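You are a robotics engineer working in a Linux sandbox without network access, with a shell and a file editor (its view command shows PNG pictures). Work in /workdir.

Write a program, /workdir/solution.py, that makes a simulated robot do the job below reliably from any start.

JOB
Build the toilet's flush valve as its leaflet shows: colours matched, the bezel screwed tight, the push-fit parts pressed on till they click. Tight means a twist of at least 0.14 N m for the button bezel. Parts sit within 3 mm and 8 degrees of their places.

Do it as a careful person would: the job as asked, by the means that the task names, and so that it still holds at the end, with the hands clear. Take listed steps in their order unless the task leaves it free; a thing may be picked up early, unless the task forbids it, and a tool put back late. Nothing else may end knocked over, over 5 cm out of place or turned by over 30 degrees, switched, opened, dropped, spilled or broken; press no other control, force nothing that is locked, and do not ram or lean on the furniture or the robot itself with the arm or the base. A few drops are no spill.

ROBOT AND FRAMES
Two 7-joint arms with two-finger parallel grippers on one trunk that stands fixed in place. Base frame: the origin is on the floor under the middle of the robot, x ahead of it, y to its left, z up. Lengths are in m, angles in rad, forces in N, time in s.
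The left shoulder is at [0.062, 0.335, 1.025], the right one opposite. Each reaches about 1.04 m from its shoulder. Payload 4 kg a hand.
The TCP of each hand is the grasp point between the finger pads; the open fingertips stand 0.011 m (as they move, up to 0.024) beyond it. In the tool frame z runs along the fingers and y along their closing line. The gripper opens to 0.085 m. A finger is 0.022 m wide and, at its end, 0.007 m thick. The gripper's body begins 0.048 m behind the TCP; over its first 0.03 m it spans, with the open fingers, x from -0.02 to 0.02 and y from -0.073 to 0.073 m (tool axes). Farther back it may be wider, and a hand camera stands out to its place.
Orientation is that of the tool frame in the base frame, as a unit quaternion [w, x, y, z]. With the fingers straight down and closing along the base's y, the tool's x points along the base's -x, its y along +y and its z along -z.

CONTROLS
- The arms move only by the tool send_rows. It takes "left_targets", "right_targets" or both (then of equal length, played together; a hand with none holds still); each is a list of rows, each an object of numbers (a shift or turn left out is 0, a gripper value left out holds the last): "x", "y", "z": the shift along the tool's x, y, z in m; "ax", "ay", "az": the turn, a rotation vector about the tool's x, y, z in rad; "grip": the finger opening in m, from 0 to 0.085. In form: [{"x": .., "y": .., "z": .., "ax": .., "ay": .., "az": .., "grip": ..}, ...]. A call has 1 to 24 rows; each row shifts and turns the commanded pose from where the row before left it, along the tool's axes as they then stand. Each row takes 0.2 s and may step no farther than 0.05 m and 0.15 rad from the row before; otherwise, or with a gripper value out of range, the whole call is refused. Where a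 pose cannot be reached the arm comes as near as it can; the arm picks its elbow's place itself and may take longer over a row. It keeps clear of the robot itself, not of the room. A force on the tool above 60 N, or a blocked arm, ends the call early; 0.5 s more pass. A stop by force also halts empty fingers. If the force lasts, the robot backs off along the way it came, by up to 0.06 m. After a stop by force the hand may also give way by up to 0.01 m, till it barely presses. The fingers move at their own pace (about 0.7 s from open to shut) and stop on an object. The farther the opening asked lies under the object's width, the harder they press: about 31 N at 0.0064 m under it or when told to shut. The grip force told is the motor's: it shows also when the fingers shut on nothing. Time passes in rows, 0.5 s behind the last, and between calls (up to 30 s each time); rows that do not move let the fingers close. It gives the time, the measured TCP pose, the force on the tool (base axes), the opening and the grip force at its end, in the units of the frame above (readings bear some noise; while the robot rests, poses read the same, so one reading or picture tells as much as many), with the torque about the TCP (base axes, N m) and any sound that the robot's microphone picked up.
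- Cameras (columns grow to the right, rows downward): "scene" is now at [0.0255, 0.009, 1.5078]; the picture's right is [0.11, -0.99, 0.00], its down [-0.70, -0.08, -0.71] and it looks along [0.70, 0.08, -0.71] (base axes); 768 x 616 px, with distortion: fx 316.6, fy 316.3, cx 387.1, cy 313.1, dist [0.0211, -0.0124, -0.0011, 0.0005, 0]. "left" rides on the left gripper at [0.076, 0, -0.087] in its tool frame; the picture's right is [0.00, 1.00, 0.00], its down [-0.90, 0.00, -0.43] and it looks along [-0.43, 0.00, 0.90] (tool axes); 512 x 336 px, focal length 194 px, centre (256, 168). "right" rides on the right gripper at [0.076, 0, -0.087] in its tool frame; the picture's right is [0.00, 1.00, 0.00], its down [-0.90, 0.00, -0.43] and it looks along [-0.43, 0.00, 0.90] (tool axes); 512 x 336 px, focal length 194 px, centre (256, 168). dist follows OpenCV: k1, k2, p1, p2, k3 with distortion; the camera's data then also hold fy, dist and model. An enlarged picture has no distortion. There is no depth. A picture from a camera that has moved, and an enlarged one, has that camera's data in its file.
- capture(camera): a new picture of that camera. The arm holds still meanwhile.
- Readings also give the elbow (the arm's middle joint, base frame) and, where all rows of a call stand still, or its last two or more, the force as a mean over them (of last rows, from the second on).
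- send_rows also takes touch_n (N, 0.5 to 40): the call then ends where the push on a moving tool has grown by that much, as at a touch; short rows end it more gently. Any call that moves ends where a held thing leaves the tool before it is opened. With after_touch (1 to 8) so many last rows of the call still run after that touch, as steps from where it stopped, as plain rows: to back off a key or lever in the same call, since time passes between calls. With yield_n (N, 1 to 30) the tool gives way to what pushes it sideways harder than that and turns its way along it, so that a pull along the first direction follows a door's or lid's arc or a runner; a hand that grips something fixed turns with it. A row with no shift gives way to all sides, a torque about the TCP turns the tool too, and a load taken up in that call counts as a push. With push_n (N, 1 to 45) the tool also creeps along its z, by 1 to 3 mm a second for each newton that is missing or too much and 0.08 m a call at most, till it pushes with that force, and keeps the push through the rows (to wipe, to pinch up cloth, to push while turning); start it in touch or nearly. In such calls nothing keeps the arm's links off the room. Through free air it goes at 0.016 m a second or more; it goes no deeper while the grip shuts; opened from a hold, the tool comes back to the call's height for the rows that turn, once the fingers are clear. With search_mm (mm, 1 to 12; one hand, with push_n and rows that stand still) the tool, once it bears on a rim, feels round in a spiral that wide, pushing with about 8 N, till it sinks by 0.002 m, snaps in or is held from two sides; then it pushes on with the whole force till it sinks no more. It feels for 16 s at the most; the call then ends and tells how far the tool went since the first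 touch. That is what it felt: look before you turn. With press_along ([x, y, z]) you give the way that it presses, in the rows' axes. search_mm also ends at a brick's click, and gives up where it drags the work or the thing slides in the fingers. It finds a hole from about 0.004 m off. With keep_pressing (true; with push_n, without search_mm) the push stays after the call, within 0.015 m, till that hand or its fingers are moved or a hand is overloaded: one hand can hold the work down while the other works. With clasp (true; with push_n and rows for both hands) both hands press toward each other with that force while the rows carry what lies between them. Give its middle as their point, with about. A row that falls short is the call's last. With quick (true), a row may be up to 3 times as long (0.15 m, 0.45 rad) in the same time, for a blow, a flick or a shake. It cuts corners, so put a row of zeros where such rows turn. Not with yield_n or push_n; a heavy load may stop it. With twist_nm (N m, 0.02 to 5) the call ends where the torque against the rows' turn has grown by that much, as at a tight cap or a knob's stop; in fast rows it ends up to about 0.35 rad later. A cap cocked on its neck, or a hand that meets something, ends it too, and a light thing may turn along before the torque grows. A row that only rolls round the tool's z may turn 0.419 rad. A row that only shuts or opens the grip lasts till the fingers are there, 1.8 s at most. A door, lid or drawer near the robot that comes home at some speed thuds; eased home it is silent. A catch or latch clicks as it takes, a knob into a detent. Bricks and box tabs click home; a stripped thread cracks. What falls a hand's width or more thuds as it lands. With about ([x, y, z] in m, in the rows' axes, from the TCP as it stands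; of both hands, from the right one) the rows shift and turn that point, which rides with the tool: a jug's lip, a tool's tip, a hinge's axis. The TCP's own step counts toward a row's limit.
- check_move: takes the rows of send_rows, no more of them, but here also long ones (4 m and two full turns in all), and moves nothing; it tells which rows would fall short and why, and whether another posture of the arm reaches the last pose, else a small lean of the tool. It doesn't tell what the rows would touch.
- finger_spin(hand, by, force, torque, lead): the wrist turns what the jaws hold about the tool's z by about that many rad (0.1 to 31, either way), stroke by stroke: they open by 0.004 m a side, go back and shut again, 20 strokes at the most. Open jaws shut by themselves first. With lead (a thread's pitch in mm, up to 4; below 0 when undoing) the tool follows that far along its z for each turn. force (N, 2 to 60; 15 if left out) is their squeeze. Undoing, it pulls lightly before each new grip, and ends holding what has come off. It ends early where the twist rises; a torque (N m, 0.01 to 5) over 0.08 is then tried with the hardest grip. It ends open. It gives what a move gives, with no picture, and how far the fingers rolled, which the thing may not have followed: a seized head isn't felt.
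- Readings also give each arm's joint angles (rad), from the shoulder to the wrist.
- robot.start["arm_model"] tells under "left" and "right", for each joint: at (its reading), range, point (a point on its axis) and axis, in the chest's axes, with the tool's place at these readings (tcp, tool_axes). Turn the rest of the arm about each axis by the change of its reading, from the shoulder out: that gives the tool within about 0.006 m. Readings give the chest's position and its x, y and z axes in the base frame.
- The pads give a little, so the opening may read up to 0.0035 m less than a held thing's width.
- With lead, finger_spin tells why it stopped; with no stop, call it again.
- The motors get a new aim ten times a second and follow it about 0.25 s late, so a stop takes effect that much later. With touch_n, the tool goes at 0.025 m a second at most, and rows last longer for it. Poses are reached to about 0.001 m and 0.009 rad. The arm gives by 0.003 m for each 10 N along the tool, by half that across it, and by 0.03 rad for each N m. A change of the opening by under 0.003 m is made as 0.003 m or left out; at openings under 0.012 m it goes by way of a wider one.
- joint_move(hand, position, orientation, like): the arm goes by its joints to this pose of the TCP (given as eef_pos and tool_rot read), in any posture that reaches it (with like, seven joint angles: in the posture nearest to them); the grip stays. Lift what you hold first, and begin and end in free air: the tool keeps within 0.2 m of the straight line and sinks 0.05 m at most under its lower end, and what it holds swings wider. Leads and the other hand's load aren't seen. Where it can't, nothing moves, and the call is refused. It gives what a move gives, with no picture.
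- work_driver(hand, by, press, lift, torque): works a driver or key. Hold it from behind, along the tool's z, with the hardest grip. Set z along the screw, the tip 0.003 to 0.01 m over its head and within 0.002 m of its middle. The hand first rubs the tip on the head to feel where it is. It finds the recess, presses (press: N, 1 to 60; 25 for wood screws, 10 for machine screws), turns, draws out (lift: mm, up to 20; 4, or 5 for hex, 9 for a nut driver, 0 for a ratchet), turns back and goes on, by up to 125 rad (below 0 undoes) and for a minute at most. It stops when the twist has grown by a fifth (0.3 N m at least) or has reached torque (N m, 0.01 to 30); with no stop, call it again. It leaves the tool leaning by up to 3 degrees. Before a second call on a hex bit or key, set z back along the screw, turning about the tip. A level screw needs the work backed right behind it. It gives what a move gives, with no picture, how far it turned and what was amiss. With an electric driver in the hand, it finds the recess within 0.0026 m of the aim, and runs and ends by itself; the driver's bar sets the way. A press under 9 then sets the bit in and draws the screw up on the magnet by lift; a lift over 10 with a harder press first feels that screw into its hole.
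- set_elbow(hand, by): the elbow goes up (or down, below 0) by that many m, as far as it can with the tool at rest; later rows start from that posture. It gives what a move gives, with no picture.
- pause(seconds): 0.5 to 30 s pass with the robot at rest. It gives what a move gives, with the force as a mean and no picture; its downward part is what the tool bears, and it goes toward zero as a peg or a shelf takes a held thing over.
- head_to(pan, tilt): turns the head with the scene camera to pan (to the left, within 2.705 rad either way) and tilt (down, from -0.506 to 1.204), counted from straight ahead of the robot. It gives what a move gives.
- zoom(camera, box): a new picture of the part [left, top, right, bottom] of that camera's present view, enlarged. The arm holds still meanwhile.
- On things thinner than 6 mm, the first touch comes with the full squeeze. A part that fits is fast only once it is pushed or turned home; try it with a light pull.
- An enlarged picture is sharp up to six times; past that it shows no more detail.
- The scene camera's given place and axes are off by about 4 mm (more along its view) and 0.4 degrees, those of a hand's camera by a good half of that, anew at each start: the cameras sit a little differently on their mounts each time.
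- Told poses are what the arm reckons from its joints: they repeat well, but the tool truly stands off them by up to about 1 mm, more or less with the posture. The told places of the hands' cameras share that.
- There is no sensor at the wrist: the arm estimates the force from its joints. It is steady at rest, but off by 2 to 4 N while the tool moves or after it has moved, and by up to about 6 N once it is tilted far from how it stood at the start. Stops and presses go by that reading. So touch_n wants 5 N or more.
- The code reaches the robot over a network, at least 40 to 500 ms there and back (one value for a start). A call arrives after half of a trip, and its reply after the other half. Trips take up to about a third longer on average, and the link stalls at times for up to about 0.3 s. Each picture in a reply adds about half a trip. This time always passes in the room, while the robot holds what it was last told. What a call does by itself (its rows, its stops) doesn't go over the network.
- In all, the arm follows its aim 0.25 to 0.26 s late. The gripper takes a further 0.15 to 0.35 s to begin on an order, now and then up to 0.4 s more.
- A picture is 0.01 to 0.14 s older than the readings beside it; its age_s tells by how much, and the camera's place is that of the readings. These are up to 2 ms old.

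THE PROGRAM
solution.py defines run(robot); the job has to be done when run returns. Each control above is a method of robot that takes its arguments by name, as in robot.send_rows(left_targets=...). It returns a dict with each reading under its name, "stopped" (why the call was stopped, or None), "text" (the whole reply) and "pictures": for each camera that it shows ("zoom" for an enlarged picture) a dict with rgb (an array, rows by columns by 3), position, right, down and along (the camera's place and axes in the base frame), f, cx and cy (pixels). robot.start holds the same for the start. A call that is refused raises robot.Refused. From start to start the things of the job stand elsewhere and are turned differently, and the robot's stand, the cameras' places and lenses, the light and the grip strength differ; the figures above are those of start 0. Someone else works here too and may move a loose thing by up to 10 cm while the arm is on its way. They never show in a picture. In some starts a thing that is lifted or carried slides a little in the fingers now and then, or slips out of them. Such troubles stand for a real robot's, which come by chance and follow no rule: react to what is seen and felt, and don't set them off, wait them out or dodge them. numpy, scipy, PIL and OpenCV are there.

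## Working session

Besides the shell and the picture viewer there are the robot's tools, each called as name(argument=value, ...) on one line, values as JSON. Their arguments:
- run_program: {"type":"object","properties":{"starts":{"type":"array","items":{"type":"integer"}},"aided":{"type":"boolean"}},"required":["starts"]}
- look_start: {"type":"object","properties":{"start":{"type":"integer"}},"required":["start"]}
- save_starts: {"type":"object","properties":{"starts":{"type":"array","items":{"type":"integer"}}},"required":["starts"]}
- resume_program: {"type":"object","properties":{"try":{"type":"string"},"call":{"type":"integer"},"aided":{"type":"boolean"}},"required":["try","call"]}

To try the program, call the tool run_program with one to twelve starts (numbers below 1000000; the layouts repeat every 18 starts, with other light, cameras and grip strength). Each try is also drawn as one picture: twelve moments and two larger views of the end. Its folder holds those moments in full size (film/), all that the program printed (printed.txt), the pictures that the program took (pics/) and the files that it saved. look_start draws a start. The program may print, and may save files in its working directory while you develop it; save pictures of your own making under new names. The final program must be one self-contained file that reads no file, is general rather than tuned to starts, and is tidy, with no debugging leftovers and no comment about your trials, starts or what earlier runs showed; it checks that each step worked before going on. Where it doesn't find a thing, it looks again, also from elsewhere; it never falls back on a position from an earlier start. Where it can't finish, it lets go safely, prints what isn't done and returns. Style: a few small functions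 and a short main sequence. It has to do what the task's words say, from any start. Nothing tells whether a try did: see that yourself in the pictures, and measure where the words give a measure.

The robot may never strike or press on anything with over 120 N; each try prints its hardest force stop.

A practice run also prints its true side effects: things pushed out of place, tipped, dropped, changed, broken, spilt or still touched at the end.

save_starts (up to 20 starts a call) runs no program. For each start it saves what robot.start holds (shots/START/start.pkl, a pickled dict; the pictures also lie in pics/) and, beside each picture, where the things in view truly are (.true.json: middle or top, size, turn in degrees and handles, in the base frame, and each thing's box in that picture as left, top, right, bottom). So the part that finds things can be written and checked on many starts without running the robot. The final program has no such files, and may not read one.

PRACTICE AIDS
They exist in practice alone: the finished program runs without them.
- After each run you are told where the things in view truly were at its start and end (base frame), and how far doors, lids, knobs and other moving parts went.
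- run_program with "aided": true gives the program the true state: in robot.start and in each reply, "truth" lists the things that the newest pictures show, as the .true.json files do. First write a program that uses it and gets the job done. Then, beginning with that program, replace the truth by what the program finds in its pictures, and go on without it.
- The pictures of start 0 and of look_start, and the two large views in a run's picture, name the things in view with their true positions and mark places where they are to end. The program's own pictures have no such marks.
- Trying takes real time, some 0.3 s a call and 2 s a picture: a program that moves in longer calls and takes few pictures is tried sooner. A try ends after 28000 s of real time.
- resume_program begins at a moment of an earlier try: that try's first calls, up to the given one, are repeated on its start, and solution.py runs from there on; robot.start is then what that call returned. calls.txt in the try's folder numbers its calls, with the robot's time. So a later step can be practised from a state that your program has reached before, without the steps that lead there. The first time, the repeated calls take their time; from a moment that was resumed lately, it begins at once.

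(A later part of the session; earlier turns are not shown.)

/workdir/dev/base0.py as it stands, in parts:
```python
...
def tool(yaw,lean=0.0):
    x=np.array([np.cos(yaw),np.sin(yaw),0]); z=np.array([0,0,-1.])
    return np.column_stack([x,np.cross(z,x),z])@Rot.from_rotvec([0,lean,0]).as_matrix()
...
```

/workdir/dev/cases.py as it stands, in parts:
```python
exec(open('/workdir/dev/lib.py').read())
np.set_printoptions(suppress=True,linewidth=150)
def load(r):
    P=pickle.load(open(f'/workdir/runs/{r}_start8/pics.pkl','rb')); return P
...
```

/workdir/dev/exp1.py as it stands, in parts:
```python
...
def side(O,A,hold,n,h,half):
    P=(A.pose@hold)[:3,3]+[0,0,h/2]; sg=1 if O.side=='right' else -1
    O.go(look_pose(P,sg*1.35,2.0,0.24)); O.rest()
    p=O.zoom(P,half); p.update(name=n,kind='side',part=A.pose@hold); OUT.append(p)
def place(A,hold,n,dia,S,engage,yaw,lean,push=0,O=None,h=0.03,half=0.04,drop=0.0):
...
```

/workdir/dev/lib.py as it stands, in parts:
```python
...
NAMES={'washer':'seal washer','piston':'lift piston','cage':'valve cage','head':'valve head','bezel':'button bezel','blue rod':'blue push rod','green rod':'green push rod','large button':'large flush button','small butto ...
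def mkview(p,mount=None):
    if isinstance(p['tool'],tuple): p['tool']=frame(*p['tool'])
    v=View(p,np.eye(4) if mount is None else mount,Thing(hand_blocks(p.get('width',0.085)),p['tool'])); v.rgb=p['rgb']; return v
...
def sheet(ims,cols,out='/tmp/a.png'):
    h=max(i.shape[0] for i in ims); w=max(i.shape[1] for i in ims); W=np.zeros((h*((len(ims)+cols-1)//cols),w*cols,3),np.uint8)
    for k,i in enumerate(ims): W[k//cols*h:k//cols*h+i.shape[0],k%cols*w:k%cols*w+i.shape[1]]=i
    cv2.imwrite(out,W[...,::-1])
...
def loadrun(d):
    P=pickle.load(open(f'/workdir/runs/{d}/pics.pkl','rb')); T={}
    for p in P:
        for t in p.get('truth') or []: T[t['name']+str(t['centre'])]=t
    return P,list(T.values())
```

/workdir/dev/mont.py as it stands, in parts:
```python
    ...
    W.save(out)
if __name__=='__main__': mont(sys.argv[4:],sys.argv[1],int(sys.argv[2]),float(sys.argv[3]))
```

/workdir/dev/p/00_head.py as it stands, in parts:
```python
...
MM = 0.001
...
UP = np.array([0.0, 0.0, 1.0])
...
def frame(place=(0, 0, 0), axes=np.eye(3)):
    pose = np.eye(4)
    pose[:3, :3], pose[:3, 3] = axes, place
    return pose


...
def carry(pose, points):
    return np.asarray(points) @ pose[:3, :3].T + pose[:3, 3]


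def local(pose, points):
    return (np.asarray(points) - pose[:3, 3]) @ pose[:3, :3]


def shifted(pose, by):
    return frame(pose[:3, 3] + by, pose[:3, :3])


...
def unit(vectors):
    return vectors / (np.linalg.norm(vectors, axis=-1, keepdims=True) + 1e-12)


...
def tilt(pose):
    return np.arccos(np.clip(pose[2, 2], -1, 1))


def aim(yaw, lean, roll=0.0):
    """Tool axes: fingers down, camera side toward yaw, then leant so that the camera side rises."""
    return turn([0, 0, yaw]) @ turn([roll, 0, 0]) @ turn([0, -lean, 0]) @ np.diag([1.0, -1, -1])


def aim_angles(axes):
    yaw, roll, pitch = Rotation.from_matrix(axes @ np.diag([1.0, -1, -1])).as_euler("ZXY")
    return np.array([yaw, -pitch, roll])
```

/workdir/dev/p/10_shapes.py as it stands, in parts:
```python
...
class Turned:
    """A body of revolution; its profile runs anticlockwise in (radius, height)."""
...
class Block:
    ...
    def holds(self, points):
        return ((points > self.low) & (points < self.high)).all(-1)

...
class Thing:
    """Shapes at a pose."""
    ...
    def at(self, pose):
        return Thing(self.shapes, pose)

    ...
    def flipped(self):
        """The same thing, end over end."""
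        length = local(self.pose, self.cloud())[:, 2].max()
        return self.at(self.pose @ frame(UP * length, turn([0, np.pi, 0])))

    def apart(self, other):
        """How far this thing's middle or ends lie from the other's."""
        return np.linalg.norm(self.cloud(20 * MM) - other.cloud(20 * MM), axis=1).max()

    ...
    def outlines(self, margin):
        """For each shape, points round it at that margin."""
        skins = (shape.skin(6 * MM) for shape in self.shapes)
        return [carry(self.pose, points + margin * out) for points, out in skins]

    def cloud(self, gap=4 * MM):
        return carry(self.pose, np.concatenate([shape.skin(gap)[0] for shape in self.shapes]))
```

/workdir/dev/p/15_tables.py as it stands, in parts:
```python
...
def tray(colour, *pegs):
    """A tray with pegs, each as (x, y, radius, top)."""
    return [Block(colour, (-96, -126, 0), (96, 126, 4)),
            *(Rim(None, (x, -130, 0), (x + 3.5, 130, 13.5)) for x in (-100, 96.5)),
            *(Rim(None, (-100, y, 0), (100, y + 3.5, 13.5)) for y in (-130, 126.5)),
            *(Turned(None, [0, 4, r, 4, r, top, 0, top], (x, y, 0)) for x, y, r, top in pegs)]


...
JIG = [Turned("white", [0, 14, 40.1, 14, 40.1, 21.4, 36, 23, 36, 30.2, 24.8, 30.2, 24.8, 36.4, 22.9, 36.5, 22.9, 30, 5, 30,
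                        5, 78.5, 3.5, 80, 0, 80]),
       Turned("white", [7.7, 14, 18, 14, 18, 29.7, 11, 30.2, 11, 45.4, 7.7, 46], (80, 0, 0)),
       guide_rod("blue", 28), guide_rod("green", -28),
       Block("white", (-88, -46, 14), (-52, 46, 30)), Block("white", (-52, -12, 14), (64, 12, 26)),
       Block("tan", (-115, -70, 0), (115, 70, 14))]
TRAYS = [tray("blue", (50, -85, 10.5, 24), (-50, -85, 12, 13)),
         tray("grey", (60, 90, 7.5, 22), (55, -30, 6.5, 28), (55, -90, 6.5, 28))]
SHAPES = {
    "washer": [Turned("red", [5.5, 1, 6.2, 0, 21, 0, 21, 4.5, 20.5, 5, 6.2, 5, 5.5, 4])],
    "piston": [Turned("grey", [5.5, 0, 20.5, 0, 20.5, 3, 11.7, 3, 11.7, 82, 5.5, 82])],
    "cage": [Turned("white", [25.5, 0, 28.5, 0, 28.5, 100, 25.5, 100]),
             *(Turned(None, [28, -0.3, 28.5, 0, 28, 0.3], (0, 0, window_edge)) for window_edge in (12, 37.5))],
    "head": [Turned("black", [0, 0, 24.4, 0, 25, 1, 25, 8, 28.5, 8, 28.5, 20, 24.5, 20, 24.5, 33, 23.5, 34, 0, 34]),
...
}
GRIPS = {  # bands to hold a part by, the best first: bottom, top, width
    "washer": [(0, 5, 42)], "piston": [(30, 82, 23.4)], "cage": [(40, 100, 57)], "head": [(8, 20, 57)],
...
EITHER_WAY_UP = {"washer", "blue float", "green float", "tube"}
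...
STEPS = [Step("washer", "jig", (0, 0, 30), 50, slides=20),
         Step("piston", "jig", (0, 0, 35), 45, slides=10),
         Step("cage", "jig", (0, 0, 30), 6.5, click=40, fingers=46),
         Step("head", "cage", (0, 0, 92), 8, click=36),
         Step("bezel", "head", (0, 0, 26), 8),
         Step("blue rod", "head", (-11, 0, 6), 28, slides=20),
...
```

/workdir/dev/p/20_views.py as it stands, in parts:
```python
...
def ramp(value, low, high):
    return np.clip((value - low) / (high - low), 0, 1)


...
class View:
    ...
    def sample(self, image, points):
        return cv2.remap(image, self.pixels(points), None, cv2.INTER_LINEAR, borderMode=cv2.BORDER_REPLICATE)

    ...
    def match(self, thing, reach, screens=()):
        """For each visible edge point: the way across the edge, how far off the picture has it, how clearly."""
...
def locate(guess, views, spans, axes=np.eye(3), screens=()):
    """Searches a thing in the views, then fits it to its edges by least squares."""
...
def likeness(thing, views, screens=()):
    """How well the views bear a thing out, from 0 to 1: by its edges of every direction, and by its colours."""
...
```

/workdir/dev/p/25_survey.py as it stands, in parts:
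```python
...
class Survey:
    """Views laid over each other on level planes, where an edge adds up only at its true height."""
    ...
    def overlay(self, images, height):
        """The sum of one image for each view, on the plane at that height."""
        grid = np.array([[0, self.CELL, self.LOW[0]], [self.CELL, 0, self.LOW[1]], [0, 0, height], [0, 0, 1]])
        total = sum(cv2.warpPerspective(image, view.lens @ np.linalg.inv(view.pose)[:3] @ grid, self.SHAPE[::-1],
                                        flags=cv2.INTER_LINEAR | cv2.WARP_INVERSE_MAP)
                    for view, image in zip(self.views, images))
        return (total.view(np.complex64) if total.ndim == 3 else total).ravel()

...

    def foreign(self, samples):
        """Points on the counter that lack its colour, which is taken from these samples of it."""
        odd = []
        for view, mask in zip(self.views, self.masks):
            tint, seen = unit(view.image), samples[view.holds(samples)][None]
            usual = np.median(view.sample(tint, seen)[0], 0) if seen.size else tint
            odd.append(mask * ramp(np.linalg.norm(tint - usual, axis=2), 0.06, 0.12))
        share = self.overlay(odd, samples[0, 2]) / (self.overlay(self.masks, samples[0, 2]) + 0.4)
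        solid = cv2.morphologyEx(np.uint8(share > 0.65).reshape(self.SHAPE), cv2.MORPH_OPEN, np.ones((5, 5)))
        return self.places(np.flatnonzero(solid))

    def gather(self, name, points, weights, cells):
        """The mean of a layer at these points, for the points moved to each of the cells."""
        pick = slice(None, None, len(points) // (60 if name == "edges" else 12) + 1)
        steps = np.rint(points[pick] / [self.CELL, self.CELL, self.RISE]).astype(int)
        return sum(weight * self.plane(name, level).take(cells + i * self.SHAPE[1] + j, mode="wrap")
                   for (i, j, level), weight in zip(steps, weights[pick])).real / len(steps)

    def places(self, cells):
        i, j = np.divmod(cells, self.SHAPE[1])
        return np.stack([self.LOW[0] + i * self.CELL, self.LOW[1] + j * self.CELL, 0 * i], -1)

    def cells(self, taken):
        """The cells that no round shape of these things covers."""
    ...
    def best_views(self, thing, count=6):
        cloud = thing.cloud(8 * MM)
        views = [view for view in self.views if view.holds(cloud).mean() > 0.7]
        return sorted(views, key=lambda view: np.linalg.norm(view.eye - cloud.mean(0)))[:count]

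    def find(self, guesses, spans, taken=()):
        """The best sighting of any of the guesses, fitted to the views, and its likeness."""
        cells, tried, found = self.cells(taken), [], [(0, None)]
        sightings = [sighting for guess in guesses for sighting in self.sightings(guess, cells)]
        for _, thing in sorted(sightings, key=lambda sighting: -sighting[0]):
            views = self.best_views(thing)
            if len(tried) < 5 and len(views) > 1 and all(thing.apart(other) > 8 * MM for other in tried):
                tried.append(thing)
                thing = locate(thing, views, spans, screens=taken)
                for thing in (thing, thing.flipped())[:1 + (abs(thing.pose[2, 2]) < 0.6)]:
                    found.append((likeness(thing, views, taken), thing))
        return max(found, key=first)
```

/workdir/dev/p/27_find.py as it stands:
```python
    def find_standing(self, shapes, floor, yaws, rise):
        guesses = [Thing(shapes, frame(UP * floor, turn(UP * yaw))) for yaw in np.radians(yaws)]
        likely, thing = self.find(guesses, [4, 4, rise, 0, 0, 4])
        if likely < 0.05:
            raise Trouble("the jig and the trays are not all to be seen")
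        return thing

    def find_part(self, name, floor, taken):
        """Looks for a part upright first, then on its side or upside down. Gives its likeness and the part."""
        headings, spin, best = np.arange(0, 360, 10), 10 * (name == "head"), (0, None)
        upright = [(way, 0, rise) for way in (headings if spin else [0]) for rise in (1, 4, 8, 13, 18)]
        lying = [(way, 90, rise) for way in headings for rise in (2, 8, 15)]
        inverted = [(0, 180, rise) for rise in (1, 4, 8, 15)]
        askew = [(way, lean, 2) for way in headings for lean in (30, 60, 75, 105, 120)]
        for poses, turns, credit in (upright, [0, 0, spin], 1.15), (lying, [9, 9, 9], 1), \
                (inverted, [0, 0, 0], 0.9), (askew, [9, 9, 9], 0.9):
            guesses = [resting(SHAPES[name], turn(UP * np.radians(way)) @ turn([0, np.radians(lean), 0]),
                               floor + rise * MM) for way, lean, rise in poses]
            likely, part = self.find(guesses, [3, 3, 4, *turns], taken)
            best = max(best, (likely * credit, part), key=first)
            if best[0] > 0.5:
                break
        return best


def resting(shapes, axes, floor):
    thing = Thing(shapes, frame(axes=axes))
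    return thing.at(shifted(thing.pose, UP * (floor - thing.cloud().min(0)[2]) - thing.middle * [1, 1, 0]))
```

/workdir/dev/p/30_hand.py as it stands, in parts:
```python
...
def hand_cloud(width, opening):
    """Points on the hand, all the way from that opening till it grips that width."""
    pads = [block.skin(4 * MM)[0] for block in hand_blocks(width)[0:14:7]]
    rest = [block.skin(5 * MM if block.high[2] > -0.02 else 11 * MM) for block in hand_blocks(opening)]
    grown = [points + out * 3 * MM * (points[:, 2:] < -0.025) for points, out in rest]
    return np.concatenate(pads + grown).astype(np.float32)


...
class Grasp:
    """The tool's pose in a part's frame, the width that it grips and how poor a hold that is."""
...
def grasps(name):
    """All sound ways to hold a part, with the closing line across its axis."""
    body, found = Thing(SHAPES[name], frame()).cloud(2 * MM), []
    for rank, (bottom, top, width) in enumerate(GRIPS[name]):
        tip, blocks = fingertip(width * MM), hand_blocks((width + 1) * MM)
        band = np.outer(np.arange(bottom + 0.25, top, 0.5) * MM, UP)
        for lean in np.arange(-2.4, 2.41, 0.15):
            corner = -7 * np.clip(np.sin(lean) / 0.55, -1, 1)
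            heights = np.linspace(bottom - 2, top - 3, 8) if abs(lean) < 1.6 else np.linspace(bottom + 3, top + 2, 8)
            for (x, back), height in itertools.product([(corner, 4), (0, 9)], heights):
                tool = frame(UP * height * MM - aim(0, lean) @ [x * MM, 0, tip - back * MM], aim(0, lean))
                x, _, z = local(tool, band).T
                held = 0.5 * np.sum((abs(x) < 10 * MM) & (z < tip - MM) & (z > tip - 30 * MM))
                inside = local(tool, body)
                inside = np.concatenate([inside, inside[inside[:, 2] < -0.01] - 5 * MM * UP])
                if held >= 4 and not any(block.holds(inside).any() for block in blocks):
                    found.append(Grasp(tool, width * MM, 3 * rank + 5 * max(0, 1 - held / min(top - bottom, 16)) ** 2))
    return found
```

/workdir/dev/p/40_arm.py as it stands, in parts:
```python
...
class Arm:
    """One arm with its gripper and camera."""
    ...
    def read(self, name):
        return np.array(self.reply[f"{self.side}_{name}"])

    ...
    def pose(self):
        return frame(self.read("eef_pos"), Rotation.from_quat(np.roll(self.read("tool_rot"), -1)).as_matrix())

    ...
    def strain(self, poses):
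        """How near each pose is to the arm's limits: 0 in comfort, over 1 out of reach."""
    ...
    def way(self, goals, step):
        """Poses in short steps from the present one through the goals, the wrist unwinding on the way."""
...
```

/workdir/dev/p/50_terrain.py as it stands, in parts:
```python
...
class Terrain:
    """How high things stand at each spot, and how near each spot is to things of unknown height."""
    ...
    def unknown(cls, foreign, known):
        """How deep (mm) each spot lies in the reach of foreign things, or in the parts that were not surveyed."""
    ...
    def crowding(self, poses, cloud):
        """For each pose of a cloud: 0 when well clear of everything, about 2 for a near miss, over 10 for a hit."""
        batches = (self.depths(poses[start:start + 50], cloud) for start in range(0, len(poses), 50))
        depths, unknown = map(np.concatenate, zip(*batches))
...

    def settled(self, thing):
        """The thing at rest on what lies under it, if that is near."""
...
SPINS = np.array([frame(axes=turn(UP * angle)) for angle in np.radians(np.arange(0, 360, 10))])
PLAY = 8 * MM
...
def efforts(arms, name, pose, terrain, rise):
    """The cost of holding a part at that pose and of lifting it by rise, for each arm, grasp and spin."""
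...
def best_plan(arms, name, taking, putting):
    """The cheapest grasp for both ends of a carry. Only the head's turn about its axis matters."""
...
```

```bash
cd /workdir; cat > dev/p/60_bench.py <<'E'


# ----------------------------------------------------------------------------------- the bench

class Bench:
    """The arms and all that stands on the counter, as last seen."""

    def __init__(self, robot):
        self.arms = [Arm(robot, side) for side in ("left", "right")]
        self.built, self.loose, self.trays, self.unknown, self.floor = {}, {}, [], None, None
        self.mistaken = []

    def terrain(self, without=None):
        things = [*self.trays, *self.built.values(), *self.loose.values()]
        return Terrain(self.floor, [thing for thing in things if thing is not without], self.unknown)

    def screens(self, without=None):
        return [thing for thing in (*self.built.values(), *self.loose.values()) if thing is not without]

    def move_jig(self, jig):
        """Takes note of the jig's new place; what is built on it goes along."""
        change = jig.pose @ np.linalg.inv(self.built["jig"].pose)
        self.built = {name: thing.at(change @ thing.pose) for name, thing in self.built.items()}

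    def seat(self, step):
        """The step's part at its place."""
        onto, jig = self.built[step.onto].pose, self.built["jig"].pose
        return Thing(SHAPES[step.part], frame(carry(onto, np.array(step.seat) * MM), jig[:3, :3]))

    def take_stock(self, views, steps):
        """Finds the trays and the parts of these steps in the views, and where foreign things stand."""
        survey, self.loose = Survey(views, self.built.values()), {}
        self.trays = [survey.find_standing(shapes, self.floor, range(-90, 90, 3), 0) for shapes in TRAYS]
        for step in sorted(steps, key=lambda step: -len(self.seat(step).cloud())):
            likely, part = survey.find_part(step.part, self.floor, self.screens() + self.mistaken)
            if likely > 0.25:
                self.loose[step] = part
        standing = [*self.trays, self.built["jig"]]
        around = np.concatenate([points[::9] for thing in standing for points in thing.outlines(15 * MM)])
        around = around[around[:, 2] < self.floor - 9 * MM] * [1, 1, 0] + UP * self.floor
        foreign = Survey(views, self.trays + self.screens()).foreign(around)
        front = min(tray.cloud()[:, 0].min() for tray in self.trays)
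        known = np.concatenate([thing.cloud() for thing in self.trays + self.screens()])
        self.unknown = Terrain.unknown(foreign[foreign[:, 0] > front], known)
        bare = Terrain(self.floor, standing, self.unknown)
        self.loose = {step: bare.settled(part) for step, part in self.loose.items()}

    def plan(self, step):
        """The best way to carry a step's part to its seat."""
        part, terrain = self.loose[step], self.terrain(self.loose[step])
        seat = shifted(self.seat(step).pose, UP * step.slides * MM)
        putting = efforts(self.arms, step.part, seat, terrain, (step.mouth - step.slides + 30) * MM)
        ways_up = (part, part.flipped())[:1 + (step.part in EITHER_WAY_UP and abs(part.pose[2, 2]) < 0.7)]
        plans = [(best_plan(self.arms, step.part, efforts(self.arms, step.part, part.pose, terrain, 0.06), putting),
                  part) for part in ways_up]
        plan, self.loose[step] = min(plans, key=lambda each: each[0].cost)
        return plan
E
cat > /tmp/pl.py <<'E'
import os,io
exec(open('/workdir/dev/lib.py').read())
def fakearm(side):
    a=Arm.__new__(Arm); a.side=side; a.sign=1 if side=='left' else -1; a.shoulder=np.array([0.062,0.335*a.sign,1.025]); return a
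def mkbench(d,fresh=False):
    b=Bench.__new__(Bench); b.arms=[fakearm('left'),fakearm('right')]; b.mistaken=[]; b.loose={}
    f=f'runs/{d}/stock.pkl'
    if fresh or not os.path.exists(f):
        P,T=loadrun(d); M,J=pickle.load(open(f'runs/{d}/mount.pkl','rb')); V=[mkview(p,M[p['hand']]) for p in P[:18]]
        b.floor=J[2,3]; b.built={'jig':Thing(JIG,J)}; t0=time.time(); b.take_stock(V,STEPS); out=[]
        for s in STEPS:
            if s not in b.loose: out.append(s.part+' NONE'); continue
            th=b.loose[s]; c=local(th.pose,th.cloud(MM)); c=carry(th.pose,[0,0,(c[:,2].max()+c[:,2].min())/2])
            t=min([t for t in T if t['name']==NAMES[s.part]],key=lambda t:np.linalg.norm(c-t['centre'])); e=(c-t['centre'])*1e3
            if np.linalg.norm(e)>2.5 or t['tilt']>5 or tilt(th.pose)>.1: out.append(f"{s.part} {e.round().astype(int)} tilt {np.degrees(tilt(th.pose)):.0f}/{t['tilt']}")
        print(d,round(time.time()-t0),'|'.join(out))
        pickle.dump((J,[t.pose for t in b.trays],[(STEPS.index(s),t.pose) for s,t in b.loose.items()],b.unknown.astype(np.float16)),open(f,'wb'))
    J,tr,lo,un=pickle.load(open(f,'rb')); b.floor=J[2,3]; b.built={'jig':Thing(JIG,J)}; b.trays=[Thing(s,p) for s,p in zip(TRAYS,tr)]
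    b.loose={STEPS[i]:Thing(SHAPES[STEPS[i].part],p) for i,p in lo}; b.unknown=un.astype(np.float32); return b
if __name__=='__main__':
  for d in sys.argv[1:]:
    b=mkbench(d,os.environ.get('FRESH')); out=[]; t0=time.time()
    for s in STEPS:
        seat=b.seat(s)
        if s in b.loose:
            p=b.plan(s); ter=b.terrain(b.loose[s]); hc=hand_cloud(p.grasp.width,p.grasp.width+PLAY)
            tk,pt=b.loose[s].pose@p.take,shifted(seat.pose,UP*s.slides*MM)@p.put
            cr=ter.crowding(np.array([tk,pt]),hc); st=p.arm.strain(np.array([tk,pt]))
            out.append(f"{s.part[:7]} {p.cost:.1f}{p.arm.side[0].upper()}"+(f" (l{aim_angles(p.grasp.tool[:3,:3])[1]:.1f} f{p.grasp.flaw:.1f} c{cr[0]:.1f},{cr[1]:.1f} s{st[0]:.1f},{st[1]:.1f})" if p.cost>7 else ''))
            del b.loose[s]
        b.built[s.part if s.part not in b.built else 'x']=seat if s.part!='bezel' else seat.at(shifted(seat.pose,-6*MM*UP))
    print(d,round(time.time()-t0),' | '.join(out),flush=True)
E
export OMP_NUM_THREADS=1; timeout 560 python3 /tmp/pl.py 023_start0 023_start6 > /tmp/o1 2>&1 & timeout 560 python3 /tmp/pl.py 023_start5 023_start10; wait; cat /tmp/o1
```

```text
Traceback (most recent call last):
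  File "/tmp/pl.py", line 22, in <module>
    b=mkbench(d,os.environ.get('FRESH')); out=[]; t0=time.time()
  File "/tmp/pl.py", line 10, in mkbench
    b.floor=J[2,3]; b.built={'jig':Thing(JIG,J)}; t0=time.time(); b.take_stock(V,STEPS); out=[]
                                                                  ~~~~~~~~~~~~^^^^^^^^^
  File "<string>", line 939, in take_stock
  File "<string>", line 939, in <lambda>
  File "<string>", line 932, in seat
KeyError: 'cage'Traceback (most recent call last):
  File "/tmp/pl.py", line 22, in <module>
    b=mkbench(d,os.environ.get('FRESH')); out=[]; t0=time.time()
  File "/tmp/pl.py", line 10, in mkbench
    b.floor=J[2,3]; b.built={'jig':Thing(JIG,J)}; t0=time.time(); b.take_stock(V,STEPS); out=[]
                                                                  ~~~~~~~~~~~~^^^^^^^^^
  File "<string>", line 939, in take_stock
  File "<string>", line 939, in <lambda>
  File "<string>", line 932, in seat
KeyError: 'cage'
```

```bash
cd /workdir; sed -i 's/key=lambda step: -len(self.seat(step).cloud())/key=lambda step: -len(Thing(SHAPES[step.part], frame()).cloud())/' dev/p/60_bench.py
export OMP_NUM_THREADS=1; timeout 560 python3 /tmp/pl.py 023_start0 023_start6 > /tmp/o1 2>&1 & timeout 560 python3 /tmp/pl.py 023_start5 023_start10; wait; cat /tmp/o1
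```

```text
023_start5 57 blue rod [-1  1  2] tilt 82/84|stop [-1  1  2] tilt 0/0|stop [-1  1  2] tilt 0/0|tube [-1  0  2] tilt 0/0|funnel [-1  2  2] tilt 0/0
023_start5 51 washer 13.6L (l-0.2 f0.0 c6.6,6.5 s0.0,0.4) | piston 10.8L (l-0.3 f0.0 c0.0,9.8 s0.4,0.3) | cage 14.1L (l0.4 f1.8 c5.4,6.7 s0.0,0.0) | head 16.8L (l0.1 f1.2 c7.9,6.4 s0.0,0.3) | bezel 11.4L (l-0.3 f0.5 c0.0,10.5 s0.0,0.3) | blue ro 87.0R (l-1.2 f0.0 c69.0,11.5 s0.7,0.2) | green r 36.5R (l0.1 f1.0 c29.7,4.7 s0.0,0.2) | large b 25.8R (l0.1 f2.0 c15.3,7.6 s0.0,0.1) | small b 13.2R (l-0.3 f1.1 c0.5,10.3 s0.0,0.2) | blue fl 42.6R (l-0.0 f2.0 c31.1,9.5 s0.0,0.0) | green f 13.2R (l-0.0 f0.0 c0.5,9.6 s0.5,0.5) | stop 12.1R (l-0.2 f0.7 c0.8,9.8 s0.0,0.2) | stop 17.0R (l-0.3 f1.2 c5.3,10.3 s0.0,0.0) | tube 18.1L (l-0.2 f0.0 c10.2,6.5 s0.4,0.2) | funnel 10.7R (l-0.3 f0.0 c0.0,6.1 s0.9,0.3)
023_start10 59 washer [ 3 -1 -1] tilt 0/0|cage NONE
023_start10 27 washer 15.2L (l0.4 f0.0 c8.6,6.3 s0.0,0.0) | piston 10.2L (l-0.3 f0.0 c0.0,8.3 s0.5,0.4) | head 15.7L (l0.4 f1.1 c7.7,6.7 s0.0,0.0) | bezel 13.1L (l0.1 f0.1 c0.9,8.1 s0.0,0.7) | blue ro 9.6R (l-0.5 f0.0 c0.0,7.6 s0.0,0.6) | green r 16.2R (l0.7 f0.3 c8.5,6.3 s0.0,0.0) | large b 17.5L (l0.6 f1.8 c7.5,7.4 s0.2,0.0) | small b 47.9R (l-0.6 f1.8 c35.4,9.1 s0.3,0.1) | blue fl 22.0R (l0.7 f0.0 c7.0,13.4 s0.3,0.0) | green f 27.6L (l-0.5 f1.8 c12.1,10.6 s0.6,0.5) | stop 29.3R (l-0.6 f1.1 c7.5,13.2 s1.0,0.7) | stop 85.2L (l0.9 f0.9 c64.3,17.8 s0.0,0.0) | tube 10.2L (l-0.5 f0.0 c1.7,7.6 s0.3,0.3) | funnel 14.3R (l0.4 f0.0 c7.1,7.0 s0.0,0.0)
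023_start0 75 washer [-1 -1  2] tilt 0/0|cage [-113 -609   22] tilt 0/90|bezel [-2 -2  1] tilt 0/0|green rod [-1 -1  0] tilt 123/118|tube [-3  0  1] tilt 0/0|funnel NONE
023_start0 40 washer 9.2L (l-0.3 f0.0 c0.5,8.6 s0.0,0.0) | piston 6.2L | cage 16.0R (l0.6 f0.0 c7.0,8.4 s0.0,0.0) | head 17.6L (l0.1 f1.2 c9.0,6.3 s0.0,0.2) | bezel 8.1L (l0.3 f0.5 c0.0,7.4 s0.0,0.0) | blue ro 14.9L (l0.4 f0.0 c7.0,6.4 s0.3,0.0) | green r 92.3R (l-1.1 f0.0 c77.0,9.0 s0.3,0.7) | large b 18.3R (l0.6 f0.3 c7.0,10.1 s0.0,0.0) | small b 22.4R (l0.6 f1.0 c10.4,8.9 s0.0,0.3) | blue fl 14.5R (l-0.3 f0.0 c0.0,9.4 s0.8,0.8) | green f 12.2R (l-0.5 f0.7 c0.5,10.4 s0.0,0.3) | stop 12.8R (l0.3 f1.2 c0.5,9.9 s0.0,0.3) | stop 74.7R (l0.7 f0.9 c61.9,10.7 s0.0,0.0) | tube 12.8L (l-0.5 f0.3 c5.4,6.6 s0.0,0.3)
023_start6 45 washer [-1  0  3] tilt 0/0|green rod [ 1 -3 -1] tilt 0/0|large button [ 0 -2 -1] tilt 0/0|small button [ 0 -2 -1] tilt 0/0|blue float [ 2 -2 -1] tilt 0/0|green float [ 0 -2 -1] tilt 0/0|tube [-1 -1 -1] tilt 90/90
023_start6 33 washer 14.9L (l-0.0 f0.0 c8.6,6.0 s0.0,0.0) | piston 6.2L | cage 9.8L (l0.4 f0.0 c3.4,6.2 s0.0,0.0) | head 18.2L (l0.1 f1.2 c10.0,6.3 s0.1,0.0) | bezel 12.3L (l-0.2 f0.5 c2.4,7.9 s0.2,0.4) | blue ro 7.2L (l0.7 f0.0 c0.0,6.0 s0.0,0.0) | green r 26.1R (l0.7 f0.7 c13.6,6.2 s0.7,0.3) | large b 10.7R (l0.7 f1.6 c0.3,7.4 s0.0,0.0) | small b 11.0L (l0.6 f0.0 c1.3,8.9 s0.0,0.0) | blue fl 3.6R | green f 53.1R (l-0.8 f1.6 c43.5,6.3 s0.0,0.1) | stop 11.6R (l0.7 f0.4 c6.7,1.3 s0.5,0.5) | stop 66.2R (l-1.1 f1.1 c59.9,1.3 s0.3,0.0) | tube 72.0L (l-1.2 f0.0 c56.6,12.3 s0.2,0.1) | funnel 18.6L (l0.6 f0.0 c10.8,6.2 s0.3,0.0)
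```

```bash
cd /workdir; cat > /tmp/tv.py <<'E'
__name__='x'; exec(open('/tmp/pl.py').read())
ims=[]
for d in sys.argv[1:]:
    b=mkbench(d); t=b.terrain(); g=(t.ground.reshape(t.SHAPE)-b.floor)*1e3
    im=cv2.applyColorMap(np.clip(np.sqrt(np.maximum(g,0)/100)*255,0,255).astype(np.uint8),cv2.COLORMAP_TURBO)[...,::-1].astype(float)
    u=np.clip(b.unknown/24+.15*(b.unknown>0),0,.7)[...,None]; im=im*(1-u)+255*u
    ims.append(im.astype(np.uint8)[::-1,::-1][130:600].copy())
sheet(ims,1)
E
OMP_NUM_THREADS=1 python3 /tmp/tv.py 023_start6 023_start5
```

```text
(no output)
```

View /tmp/a.png

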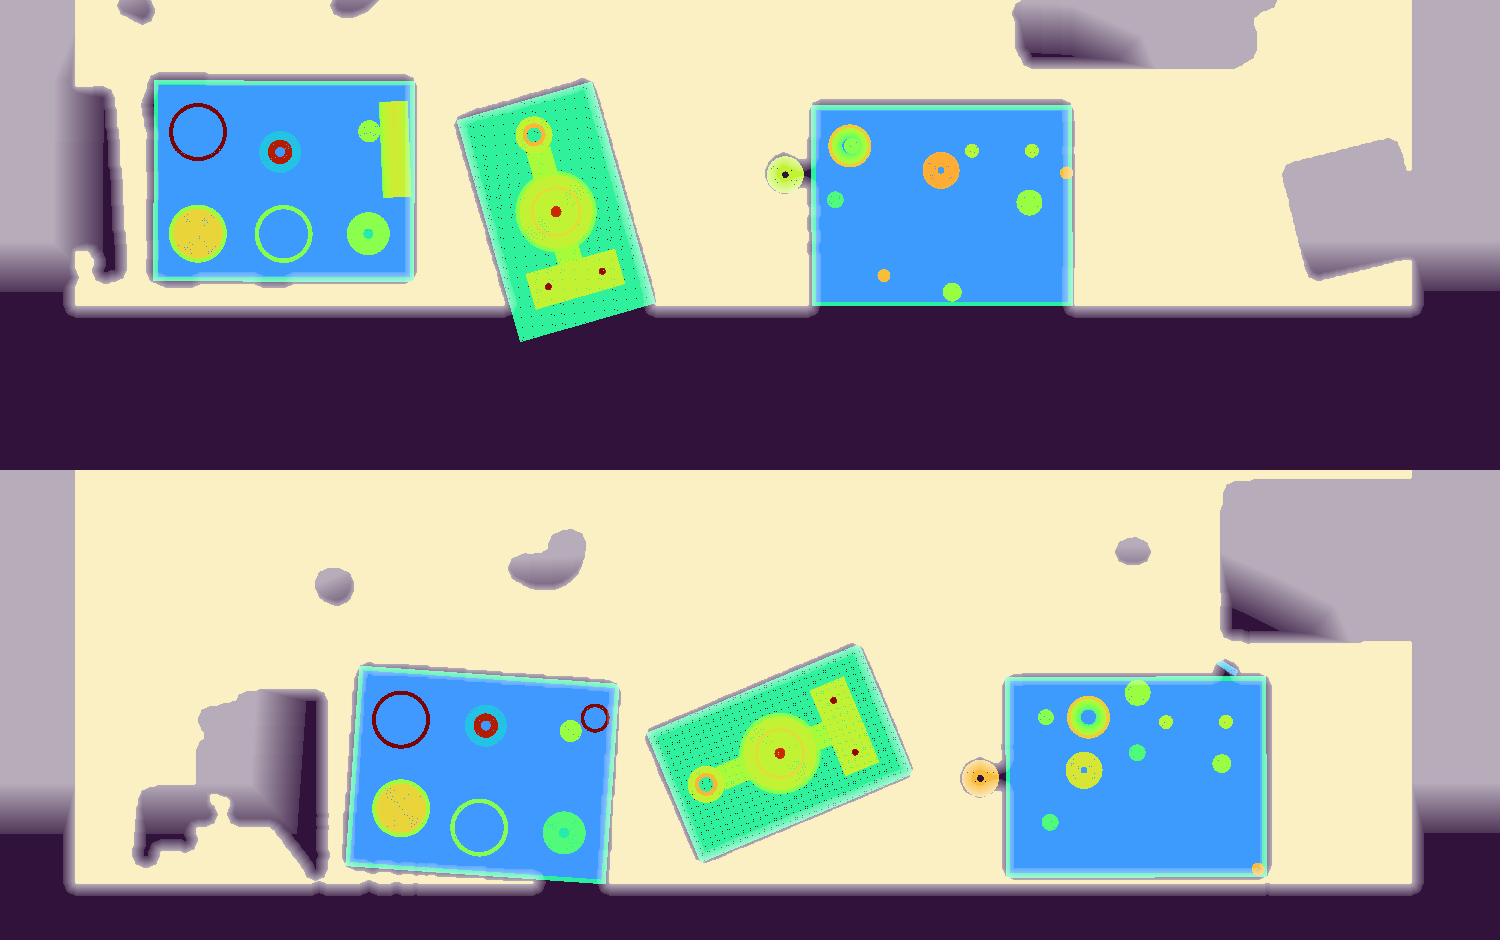

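```bash
cd /workdir; python3 - <<'E'
p='dev/p/25_survey.py'; s=open(p).read()
old=s[s.index("    def foreign("):s.index("    def gather(")]
new='''    def foreign(self, things, floor):
        """Spots on the counter that lack the colour which it has round these things."""
        around = np.concatenate([points[::9] for thing in things for points in thing.outlines(15 * MM)])
        around[:, 2], odd = floor, []
        for view, mask in zip(self.views, self.masks):
            tint, bare = unit(view.image), view.holds(around) & (view.sample(mask, around[None])[0] > 0.5)
            usual = np.median(view.sample(tint, around[None])[0, bare], 0) if bare.any() else tint
            odd.append(mask * ramp(np.linalg.norm(tint - usual, axis=2), 0.06, 0.12))
        share = self.overlay(odd, floor) / (self.overlay(self.masks, floor) + 0.4)
        solid = cv2.morphologyEx(np.uint8(share > 0.65).reshape(self.SHAPE), cv2.MORPH_OPEN, np.ones((5, 5)))
        return self.places(np.flatnonzero(solid))

'''
s=s.replace(old,new); open(p,'w').write(s)
p='dev/p/60_bench.py'; s=open(p).read()
old=s[s.index("        around = np.concatenate"):s.index("        front = ")]
s=s.replace(old,"        foreign = Survey(views, self.trays + self.screens()).foreign(standing, self.floor)\n"); open(p,'w').write(s)
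E
cat > /tmp/cg.py <<'E'
exec(open('/workdir/dev/lib.py').read())
for d in sys.argv[1:]:
    P,T=loadrun(d); M,J=pickle.load(open(f'runs/{d}/mount.pkl','rb')); V=[mkview(p,M[p['hand']]) for p in P[:18]]
    S=Survey(V,[Thing(JIG,J)]); pose=dict(pickle.load(open(f'runs/{d}/found.pkl','rb')))['cage']
    th=Thing(SHAPES['cage'],pose); W=S.best_views(th); plain=Thing(SHAPES['cage'][:1],pose)
    rings=Thing(SHAPES['cage'],pose)
    def band(t):
        c=[]
        for v in W:
            p,a,o,cl=v.match(t,.6*MM); z=local(t.pose,p)[:,2]; c.extend(cl[(abs(z-.012)<1e-4)|(abs(z-.0375)<1e-4)])
        return round(np.mean(c),2)
    print(d,round(np.degrees(tilt(pose))),'plain',round(likeness(plain,W),2),'rings',round(likeness(th,W),2),round(likeness(th.flipped(),W),2),band(th),band(th.flipped()))
    f=S.find
    def g(*a):
        r=f(*a); print('    ',round(r[0],2),r[1] and (r[1].middle*1e3).round()); return r
    S.find=g; S.find_part('cage',J[2,3],[Thing(JIG,J)])
E
export OMP_NUM_THREADS=1; python3 /tmp/cg.py 023_start0 023_start5 > /tmp/o1 & python3 /tmp/cg.py 023_start9 023_start10; wait; cat /tmp/o1
```

```text
023_start9 91 plain 0.6 rings 0.51 0.46 0.28 0.08
     0.17 [571. 450. 881.]
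     0.21 [ 826. -408.  870.]
     0.14 [647. 623. 890.]
     0.22 [ 752. -550.  883.]
023_start10 90 plain 0.63 rings 0.55 0.5 0.37 0.09
     0.16 [613. 466. 875.]
     0.13 [ 602. -231.  866.]
     0.14 [616. 469. 888.]
     0.21 [ 807. -494.  884.]
023_start0 89 plain 0.53 rings 0.47 0.41 0.27 0.09
     0.22 [594. -94. 874.]
     0.13 [ 513. -164.  871.]
     0.14 [ 792. -299.  890.]
     0.19 [ 804. -305.  888.]
023_start5 0 plain 0.69 rings 0.65 0.62 0.51 0.36
     0.65 [620. 349. 876.]
```

```bash
cd /workdir; python3 - <<'E'
p='dev/p/15_tables.py'; s=open(p).read()
s=s.replace('''    "cage": [Turned("white", [25.5, 0, 28.5, 0, 28.5, 100, 25.5, 100]),
             *(Turned(None, [28, -0.3, 28.5, 0, 28, 0.3], (0, 0, window_edge)) for window_edge in (12, 37.5))],''','''    "cage": [Turned("white", [25.5, 0, 28.5, 0, 28.5, 100, 25.5, 100])],''')
s=s.replace('''GRIPS = {''','''CAGE_WINDOWS = [Turned(None, [28, -0.3, 28.5, 0, 28, 0.3], (0, 0, edge)) for edge in (12, 37.5)]
GRIPS = {''')
open(p,'w').write(s)
p='dev/p/25_survey.py'; s=open(p).read()
s=s.replace('''                for thing in (thing, thing.flipped())[:1 + (abs(thing.pose[2, 2]) < 0.6)]:
                    found.append((likeness(thing, views, taken), thing))
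''','''                found.append((likeness(thing, views, taken), thing))
''')
s=s.replace("if len(tried) < 5 and len(views) > 1 and all(thing.apart(other) > 8 * MM for other in tried):",
"""alike = [other for other in tried if np.linalg.norm(other.middle - thing.middle) < 15 * MM]
            if len(tried) < 7 and len(alike) < 3 and len(views) > 1 and all(thing.apart(a) > 8 * MM for a in alike):""")
s=s.replace('''            views = self.best_views(thing)
            alike''','''            alike''').replace('''len(alike) < 3 and len(views) > 1 and all(thing.apart(a) > 8 * MM for a in alike):
                tried.append(thing)
                thing = locate(thing, views, spans, screens=taken)
                found.append((likeness(thing, views, taken), thing))''','''len(alike) < 3 and all(thing.apart(other) > 8 * MM for other in alike):
                views = self.best_views(thing)
                if len(views) > 1:
                    tried.append(thing)
                    thing = locate(thing, views, spans, screens=taken)
                    found.append((likeness(thing, views, taken), thing))''')
open(p,'w').write(s)
p='dev/p/27_find.py'; s=open(p).read()
s=s.replace('''                break
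        return best
''','''                break
        return best

    def windows_down(self, cage):
        """A lying cage, with its bottom at the end that has the windows."""
        views = self.best_views(cage)
        return max(cage, cage.flipped(), key=lambda way: likeness(Thing(CAGE_WINDOWS, way.pose), views, [cage]))
''')
open(p,'w').write(s)
p='dev/p/60_bench.py'; s=open(p).read()
s=s.replace("self.loose[step] = part\n","self.loose[step] = survey.windows_down(part) if step.part == \"cage\" and tilt(part.pose) > 1 else part\n")
open(p,'w').write(s)
E
export OMP_NUM_THREADS=1 FRESH=1; timeout 570 python3 /tmp/pl.py 023_start0 023_start6 023_start9 > /tmp/o1 2>&1 & timeout 570 python3 /tmp/pl.py 023_start5 023_start10 023_start14 023_start16; wait; cat /tmp/o1
```

```text
023_start5 58 blue rod [-1  1  2] tilt 82/84|stop [-1  1  2] tilt 0/0|stop [-1  1  2] tilt 0/0|tube [-1  0  2] tilt 0/0|funnel [-1  2  2] tilt 0/0
023_start5 52 washer 0.5L | piston 0.1L | cage 0.1L | head 2.5R | bezel 2.1L | blue ro 36.9R (l-1.2 f1.0 c29.2,0.0 s0.7,0.0) | green r 0.1R | large b 3.9R | small b 3.8R | blue fl 0.0R | green f 0.1R | stop 2.3R | stop 2.8R | tube 0.0L | funnel 0.1R
023_start10 53 washer [ 3 -1 -1] tilt 0/0|cage [2 0 2] tilt 90/90
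023_start10 32 washer 0.6L | piston 0.1L | cage 2.9L | head 1.8L | bezel 2.1L | blue ro 0.6R | green r 0.3R | large b 2.3L | small b 6.6R | blue fl 2.5R | green f 5.4L | stop 3.7R | stop 24.0R (l-0.5 f1.1 c0.5,18.1 s0.1,0.9) | tube 0.1L | funnel 0.1R
023_start14 49 washer [ 1 -2  2] tilt 0/0|large button [-1 -2  2] tilt 0/0|stop [-1 -2  2] tilt 0/0|stop [-1 -1  2] tilt 0/0|tube [-2 -2  2] tilt 0/0
023_start14 30 washer 0.8R | piston 0.6L | cage 0.3L | head 2.2L | bezel 2.4R | blue ro 0.6R | green r 0.3R | large b 2.5R | small b 6.4R | blue fl 0.1R | green f 2.0R | stop 3.5R | stop 6.8R | tube 0.1L | funnel 0.1R
023_start16 54 piston [-1  3  1] tilt 0/0|cage [-1  3  1] tilt 0/0|head [-1  2  1] tilt 0/0|tube [-2  3  1] tilt 0/0
023_start16 47 washer 0.5L | piston 0.0L | cage 0.0L | head 1.8L | bezel 2.0L | blue ro 0.0R | green r 0.0R | large b 1.6R | small b 3.3R | blue fl 0.1R | green f 0.0R | stop 2.9R | stop 2.7R | tube 0.1L | funnel 0.0R
023_start0 56 washer [-1 -1  2] tilt 0/0|cage [-4  0  0] tilt 90/90|bezel [-2 -2  1] tilt 0/0|green rod [-1 -1  2] tilt 123/118|tube [-3  0  1] tilt 0/0
023_start0 42 washer 0.5L | piston 0.1L | cage 1.5L | head 4.9L | bezel 1.9L | blue ro 0.6L | green r 36.5R (l-1.1 f0.0 c31.5,0.9 s0.3,0.0) | large b 2.4R | small b 7.0R | blue fl 0.3R | green f 0.3R | stop 3.1R | stop 3.2R | tube 0.6L | funnel 0.3L
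023_start6 53 washer [-1  0  3] tilt 0/0|cage [-1 -1  4] tilt 0/0|green rod [ 1 -3 -1] tilt 0/0|large button [ 0 -2 -1] tilt 0/0|small button [ 0 -2 -1] tilt 0/0|blue float [ 2 -2 -1] tilt 0/0|green float [ 0 -2 -1] tilt 0/0|tube [-1 -1 -1] tilt 90/90
023_start6 37 washer 0.5L | piston 0.1L | cage 0.3L | head 3.6L | bezel 1.9L | blue ro 0.2L | green r 1.2R | large b 3.1R | small b 4.5L | blue fl 0.5R | green f 0.5R | stop 3.5L | stop 2.9L | tube 22.5L (l-1.2 f0.0 c18.9,0.5 s0.2,0.1) | funnel 0.6L
023_start9 53 cage [-1  0  1] tilt 91/90
023_start9 41 washer 0.5L | piston 0.1L | cage 1.6L | head 2.2L | bezel 2.0L | blue ro 0.1R | green r 0.3R | large b 2.6R | small b 3.5R | blue fl 0.0R | green f 0.0R | stop 2.3R | stop 2.7R | tube 0.0L | funnel 0.3R
```

```bash
cd /workdir; python3 - <<'E'
p='dev/p/30_hand.py'; s=open(p).read()
old=s[s.index("            corner = -7"):s.index("    return found")]
new='''            corner = np.clip(-np.sin(lean) / 0.55, -1, 1) * np.sign(np.cos(lean))
            heights = np.linspace(bottom - 2, top - 3, 7) + 5 * (abs(lean) > 1.6)
            for (x, back), height in itertools.product([(8 * corner, 2), (7 * corner, 4.5), (0, 9)], heights):
                tool = frame(UP * height * MM - aim(0, lean) @ [x * MM, 0, tip - back * MM], aim(0, lean))
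                x, _, z = local(tool, band).T
                depth = np.min([11 * MM - abs(x), tip - z, z - tip + 34 * MM], 0)
                held = 0.5 * ramp(depth, 0, 3 * MM).sum()
                inside = local(tool, body)
                inside = np.concatenate([inside, inside[inside[:, 2] < -0.01] - 5 * MM * UP])
                if held >= 3.5 and not any(block.holds(inside).any() for block in blocks):
                    found.append(Grasp(tool, width * MM, 3 * rank + 6 * max(0, 1 - held / min(top - bottom, 16)) ** 2))
'''
s=s.replace(old,new).replace(" * np.sign(np.cos(lean))\n","\n"); open(p,'w').write(s)
E
cat > /tmp/hd.py <<'E'
__name__='x'; exec(open('/tmp/pl.py').read())
for d,i in [('023_start5',5),('023_start0',6),('023_start6',13),('023_start10',12)]:
    b=mkbench(d)
    for s in STEPS[:i]:
        seat=b.seat(s); del b.loose[s]; b.built[s.part if s.part not in b.built else 'x']=seat if s.part!='bezel' else seat.at(shifted(seat.pose,-6*MM*UP))
    s=STEPS[i]; p=b.plan(s); part=b.loose[s]; ter=b.terrain(part); G=grasps(s.part)
    def why(tool,w):
        hc=hand_cloud(w,w+PLAY); pts=carry(tool,hc); f=ter.maps[ter.cells(pts)]; dp=f[:,0]-pts[:,2]; k=dp.argmax()
        return f"depth {dp[k]*1e3:.1f} at tool {(hc[k]*1e3).round()} z {(pts[k,2]-b.floor)*1e3:.0f} unk {(f[:,4]*(pts[:,2]<b.floor+.3)).max():.0f} aim {aim_angles(tool[:3,:3]).round(1)}"
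    print(d,s.part,round(p.cost,1),p.arm.side,(part.middle*1e3).round(),part.pose[:3,2].round(2),round(p.grasp.flaw,1),p.grasp.width); print('  take',why(part.pose@p.take,p.grasp.width)); print('  put',why(b.seat(s).pose@p.put,p.grasp.width))
    e=efforts(b.arms,s.part,part.pose,ter,.06)+[[g.flaw] for g in G]; a,g,k=np.unravel_index(e.argmin(),e.shape)
    print('  any',e.min().round(1),a,round(G[g].flaw,1),G[g].width,aim_angles(G[g].tool[:3,:3])[1].round(1),why(part.pose@SPINS[k]@G[g].tool,G[g].width))
E
OMP_NUM_THREADS=1 python3 /tmp/hd.py
```

```text
023_start5 blue rod 35.9 right [ 678. -469.  835.] [0.55 0.83 0.14] 1.5 0.012
  take depth 2.8 at tool [ 8. 24. 19.] z 11 unk 49 aim [-2.2  0.2  0. ]
  put depth 1.2 at tool [ 11. -18.  25.] z 159 unk 0 aim [ 2.3 -1.2 -0. ]
  any 29.5 1 1.7 0.012 -1.4 depth 2.7 at tool [ 8. 24. 19.] z 11 unk 37 aim [-2.2  0.1  0. ]
023_start0 green rod 36.3 right [ 649. -326.  843.] [ 0.02 -0.84 -0.54] 0.0 0.012
  take depth 4.6 at tool [-11. -14.  25.] z -4 unk 68 aim [ 1.6  1.1 -0. ]
  put depth 17.1 at tool [11. 18. 25.] z 143 unk 0 aim [ 3.1 -1.1 -0. ]
  any 1.0 1 0.5 0.012 -2.2 depth -2.6 at tool [ 11. -14.  25.] z 3 unk 0 aim [ 1.6 -0.1 -0. ]
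023_start6 tube 20.9 left [721. 355. 845.] [-1.   -0.04 -0.01] 0 0.028
  take depth 4.5 at tool [-11.  18.  24.] z 9 unk 0 aim [0.  0.4 0. ]
  put depth -22.7 at tool [102.  -5. -88.] z 27 unk 0 aim [ 1.9 -1.2 -0. ]
  any 1.7 0 0 0.028 -1.5 depth -0.8 at tool [-11.  18.  24.] z 15 unk 0 aim [0.  0.1 0. ]
023_start10 stop 23.0 left [711. -91. 836.] [-0.  0.  1.] 1.4 0.016
  take depth 4.8 at tool [-11.  20.  15.] z 9 unk 0 aim [ 0.3  0.9 -0. ]
  put depth -30.6 at tool [-11. -12.  25.] z 91 unk 0 aim [-1.4  0.9  0. ]
  any 2.3 1 1.3 0.016 -0.5 depth -2.1 at tool [11. 16. 25.] z 3 unk 0 aim [-1.7 -0.4  0. ]
```

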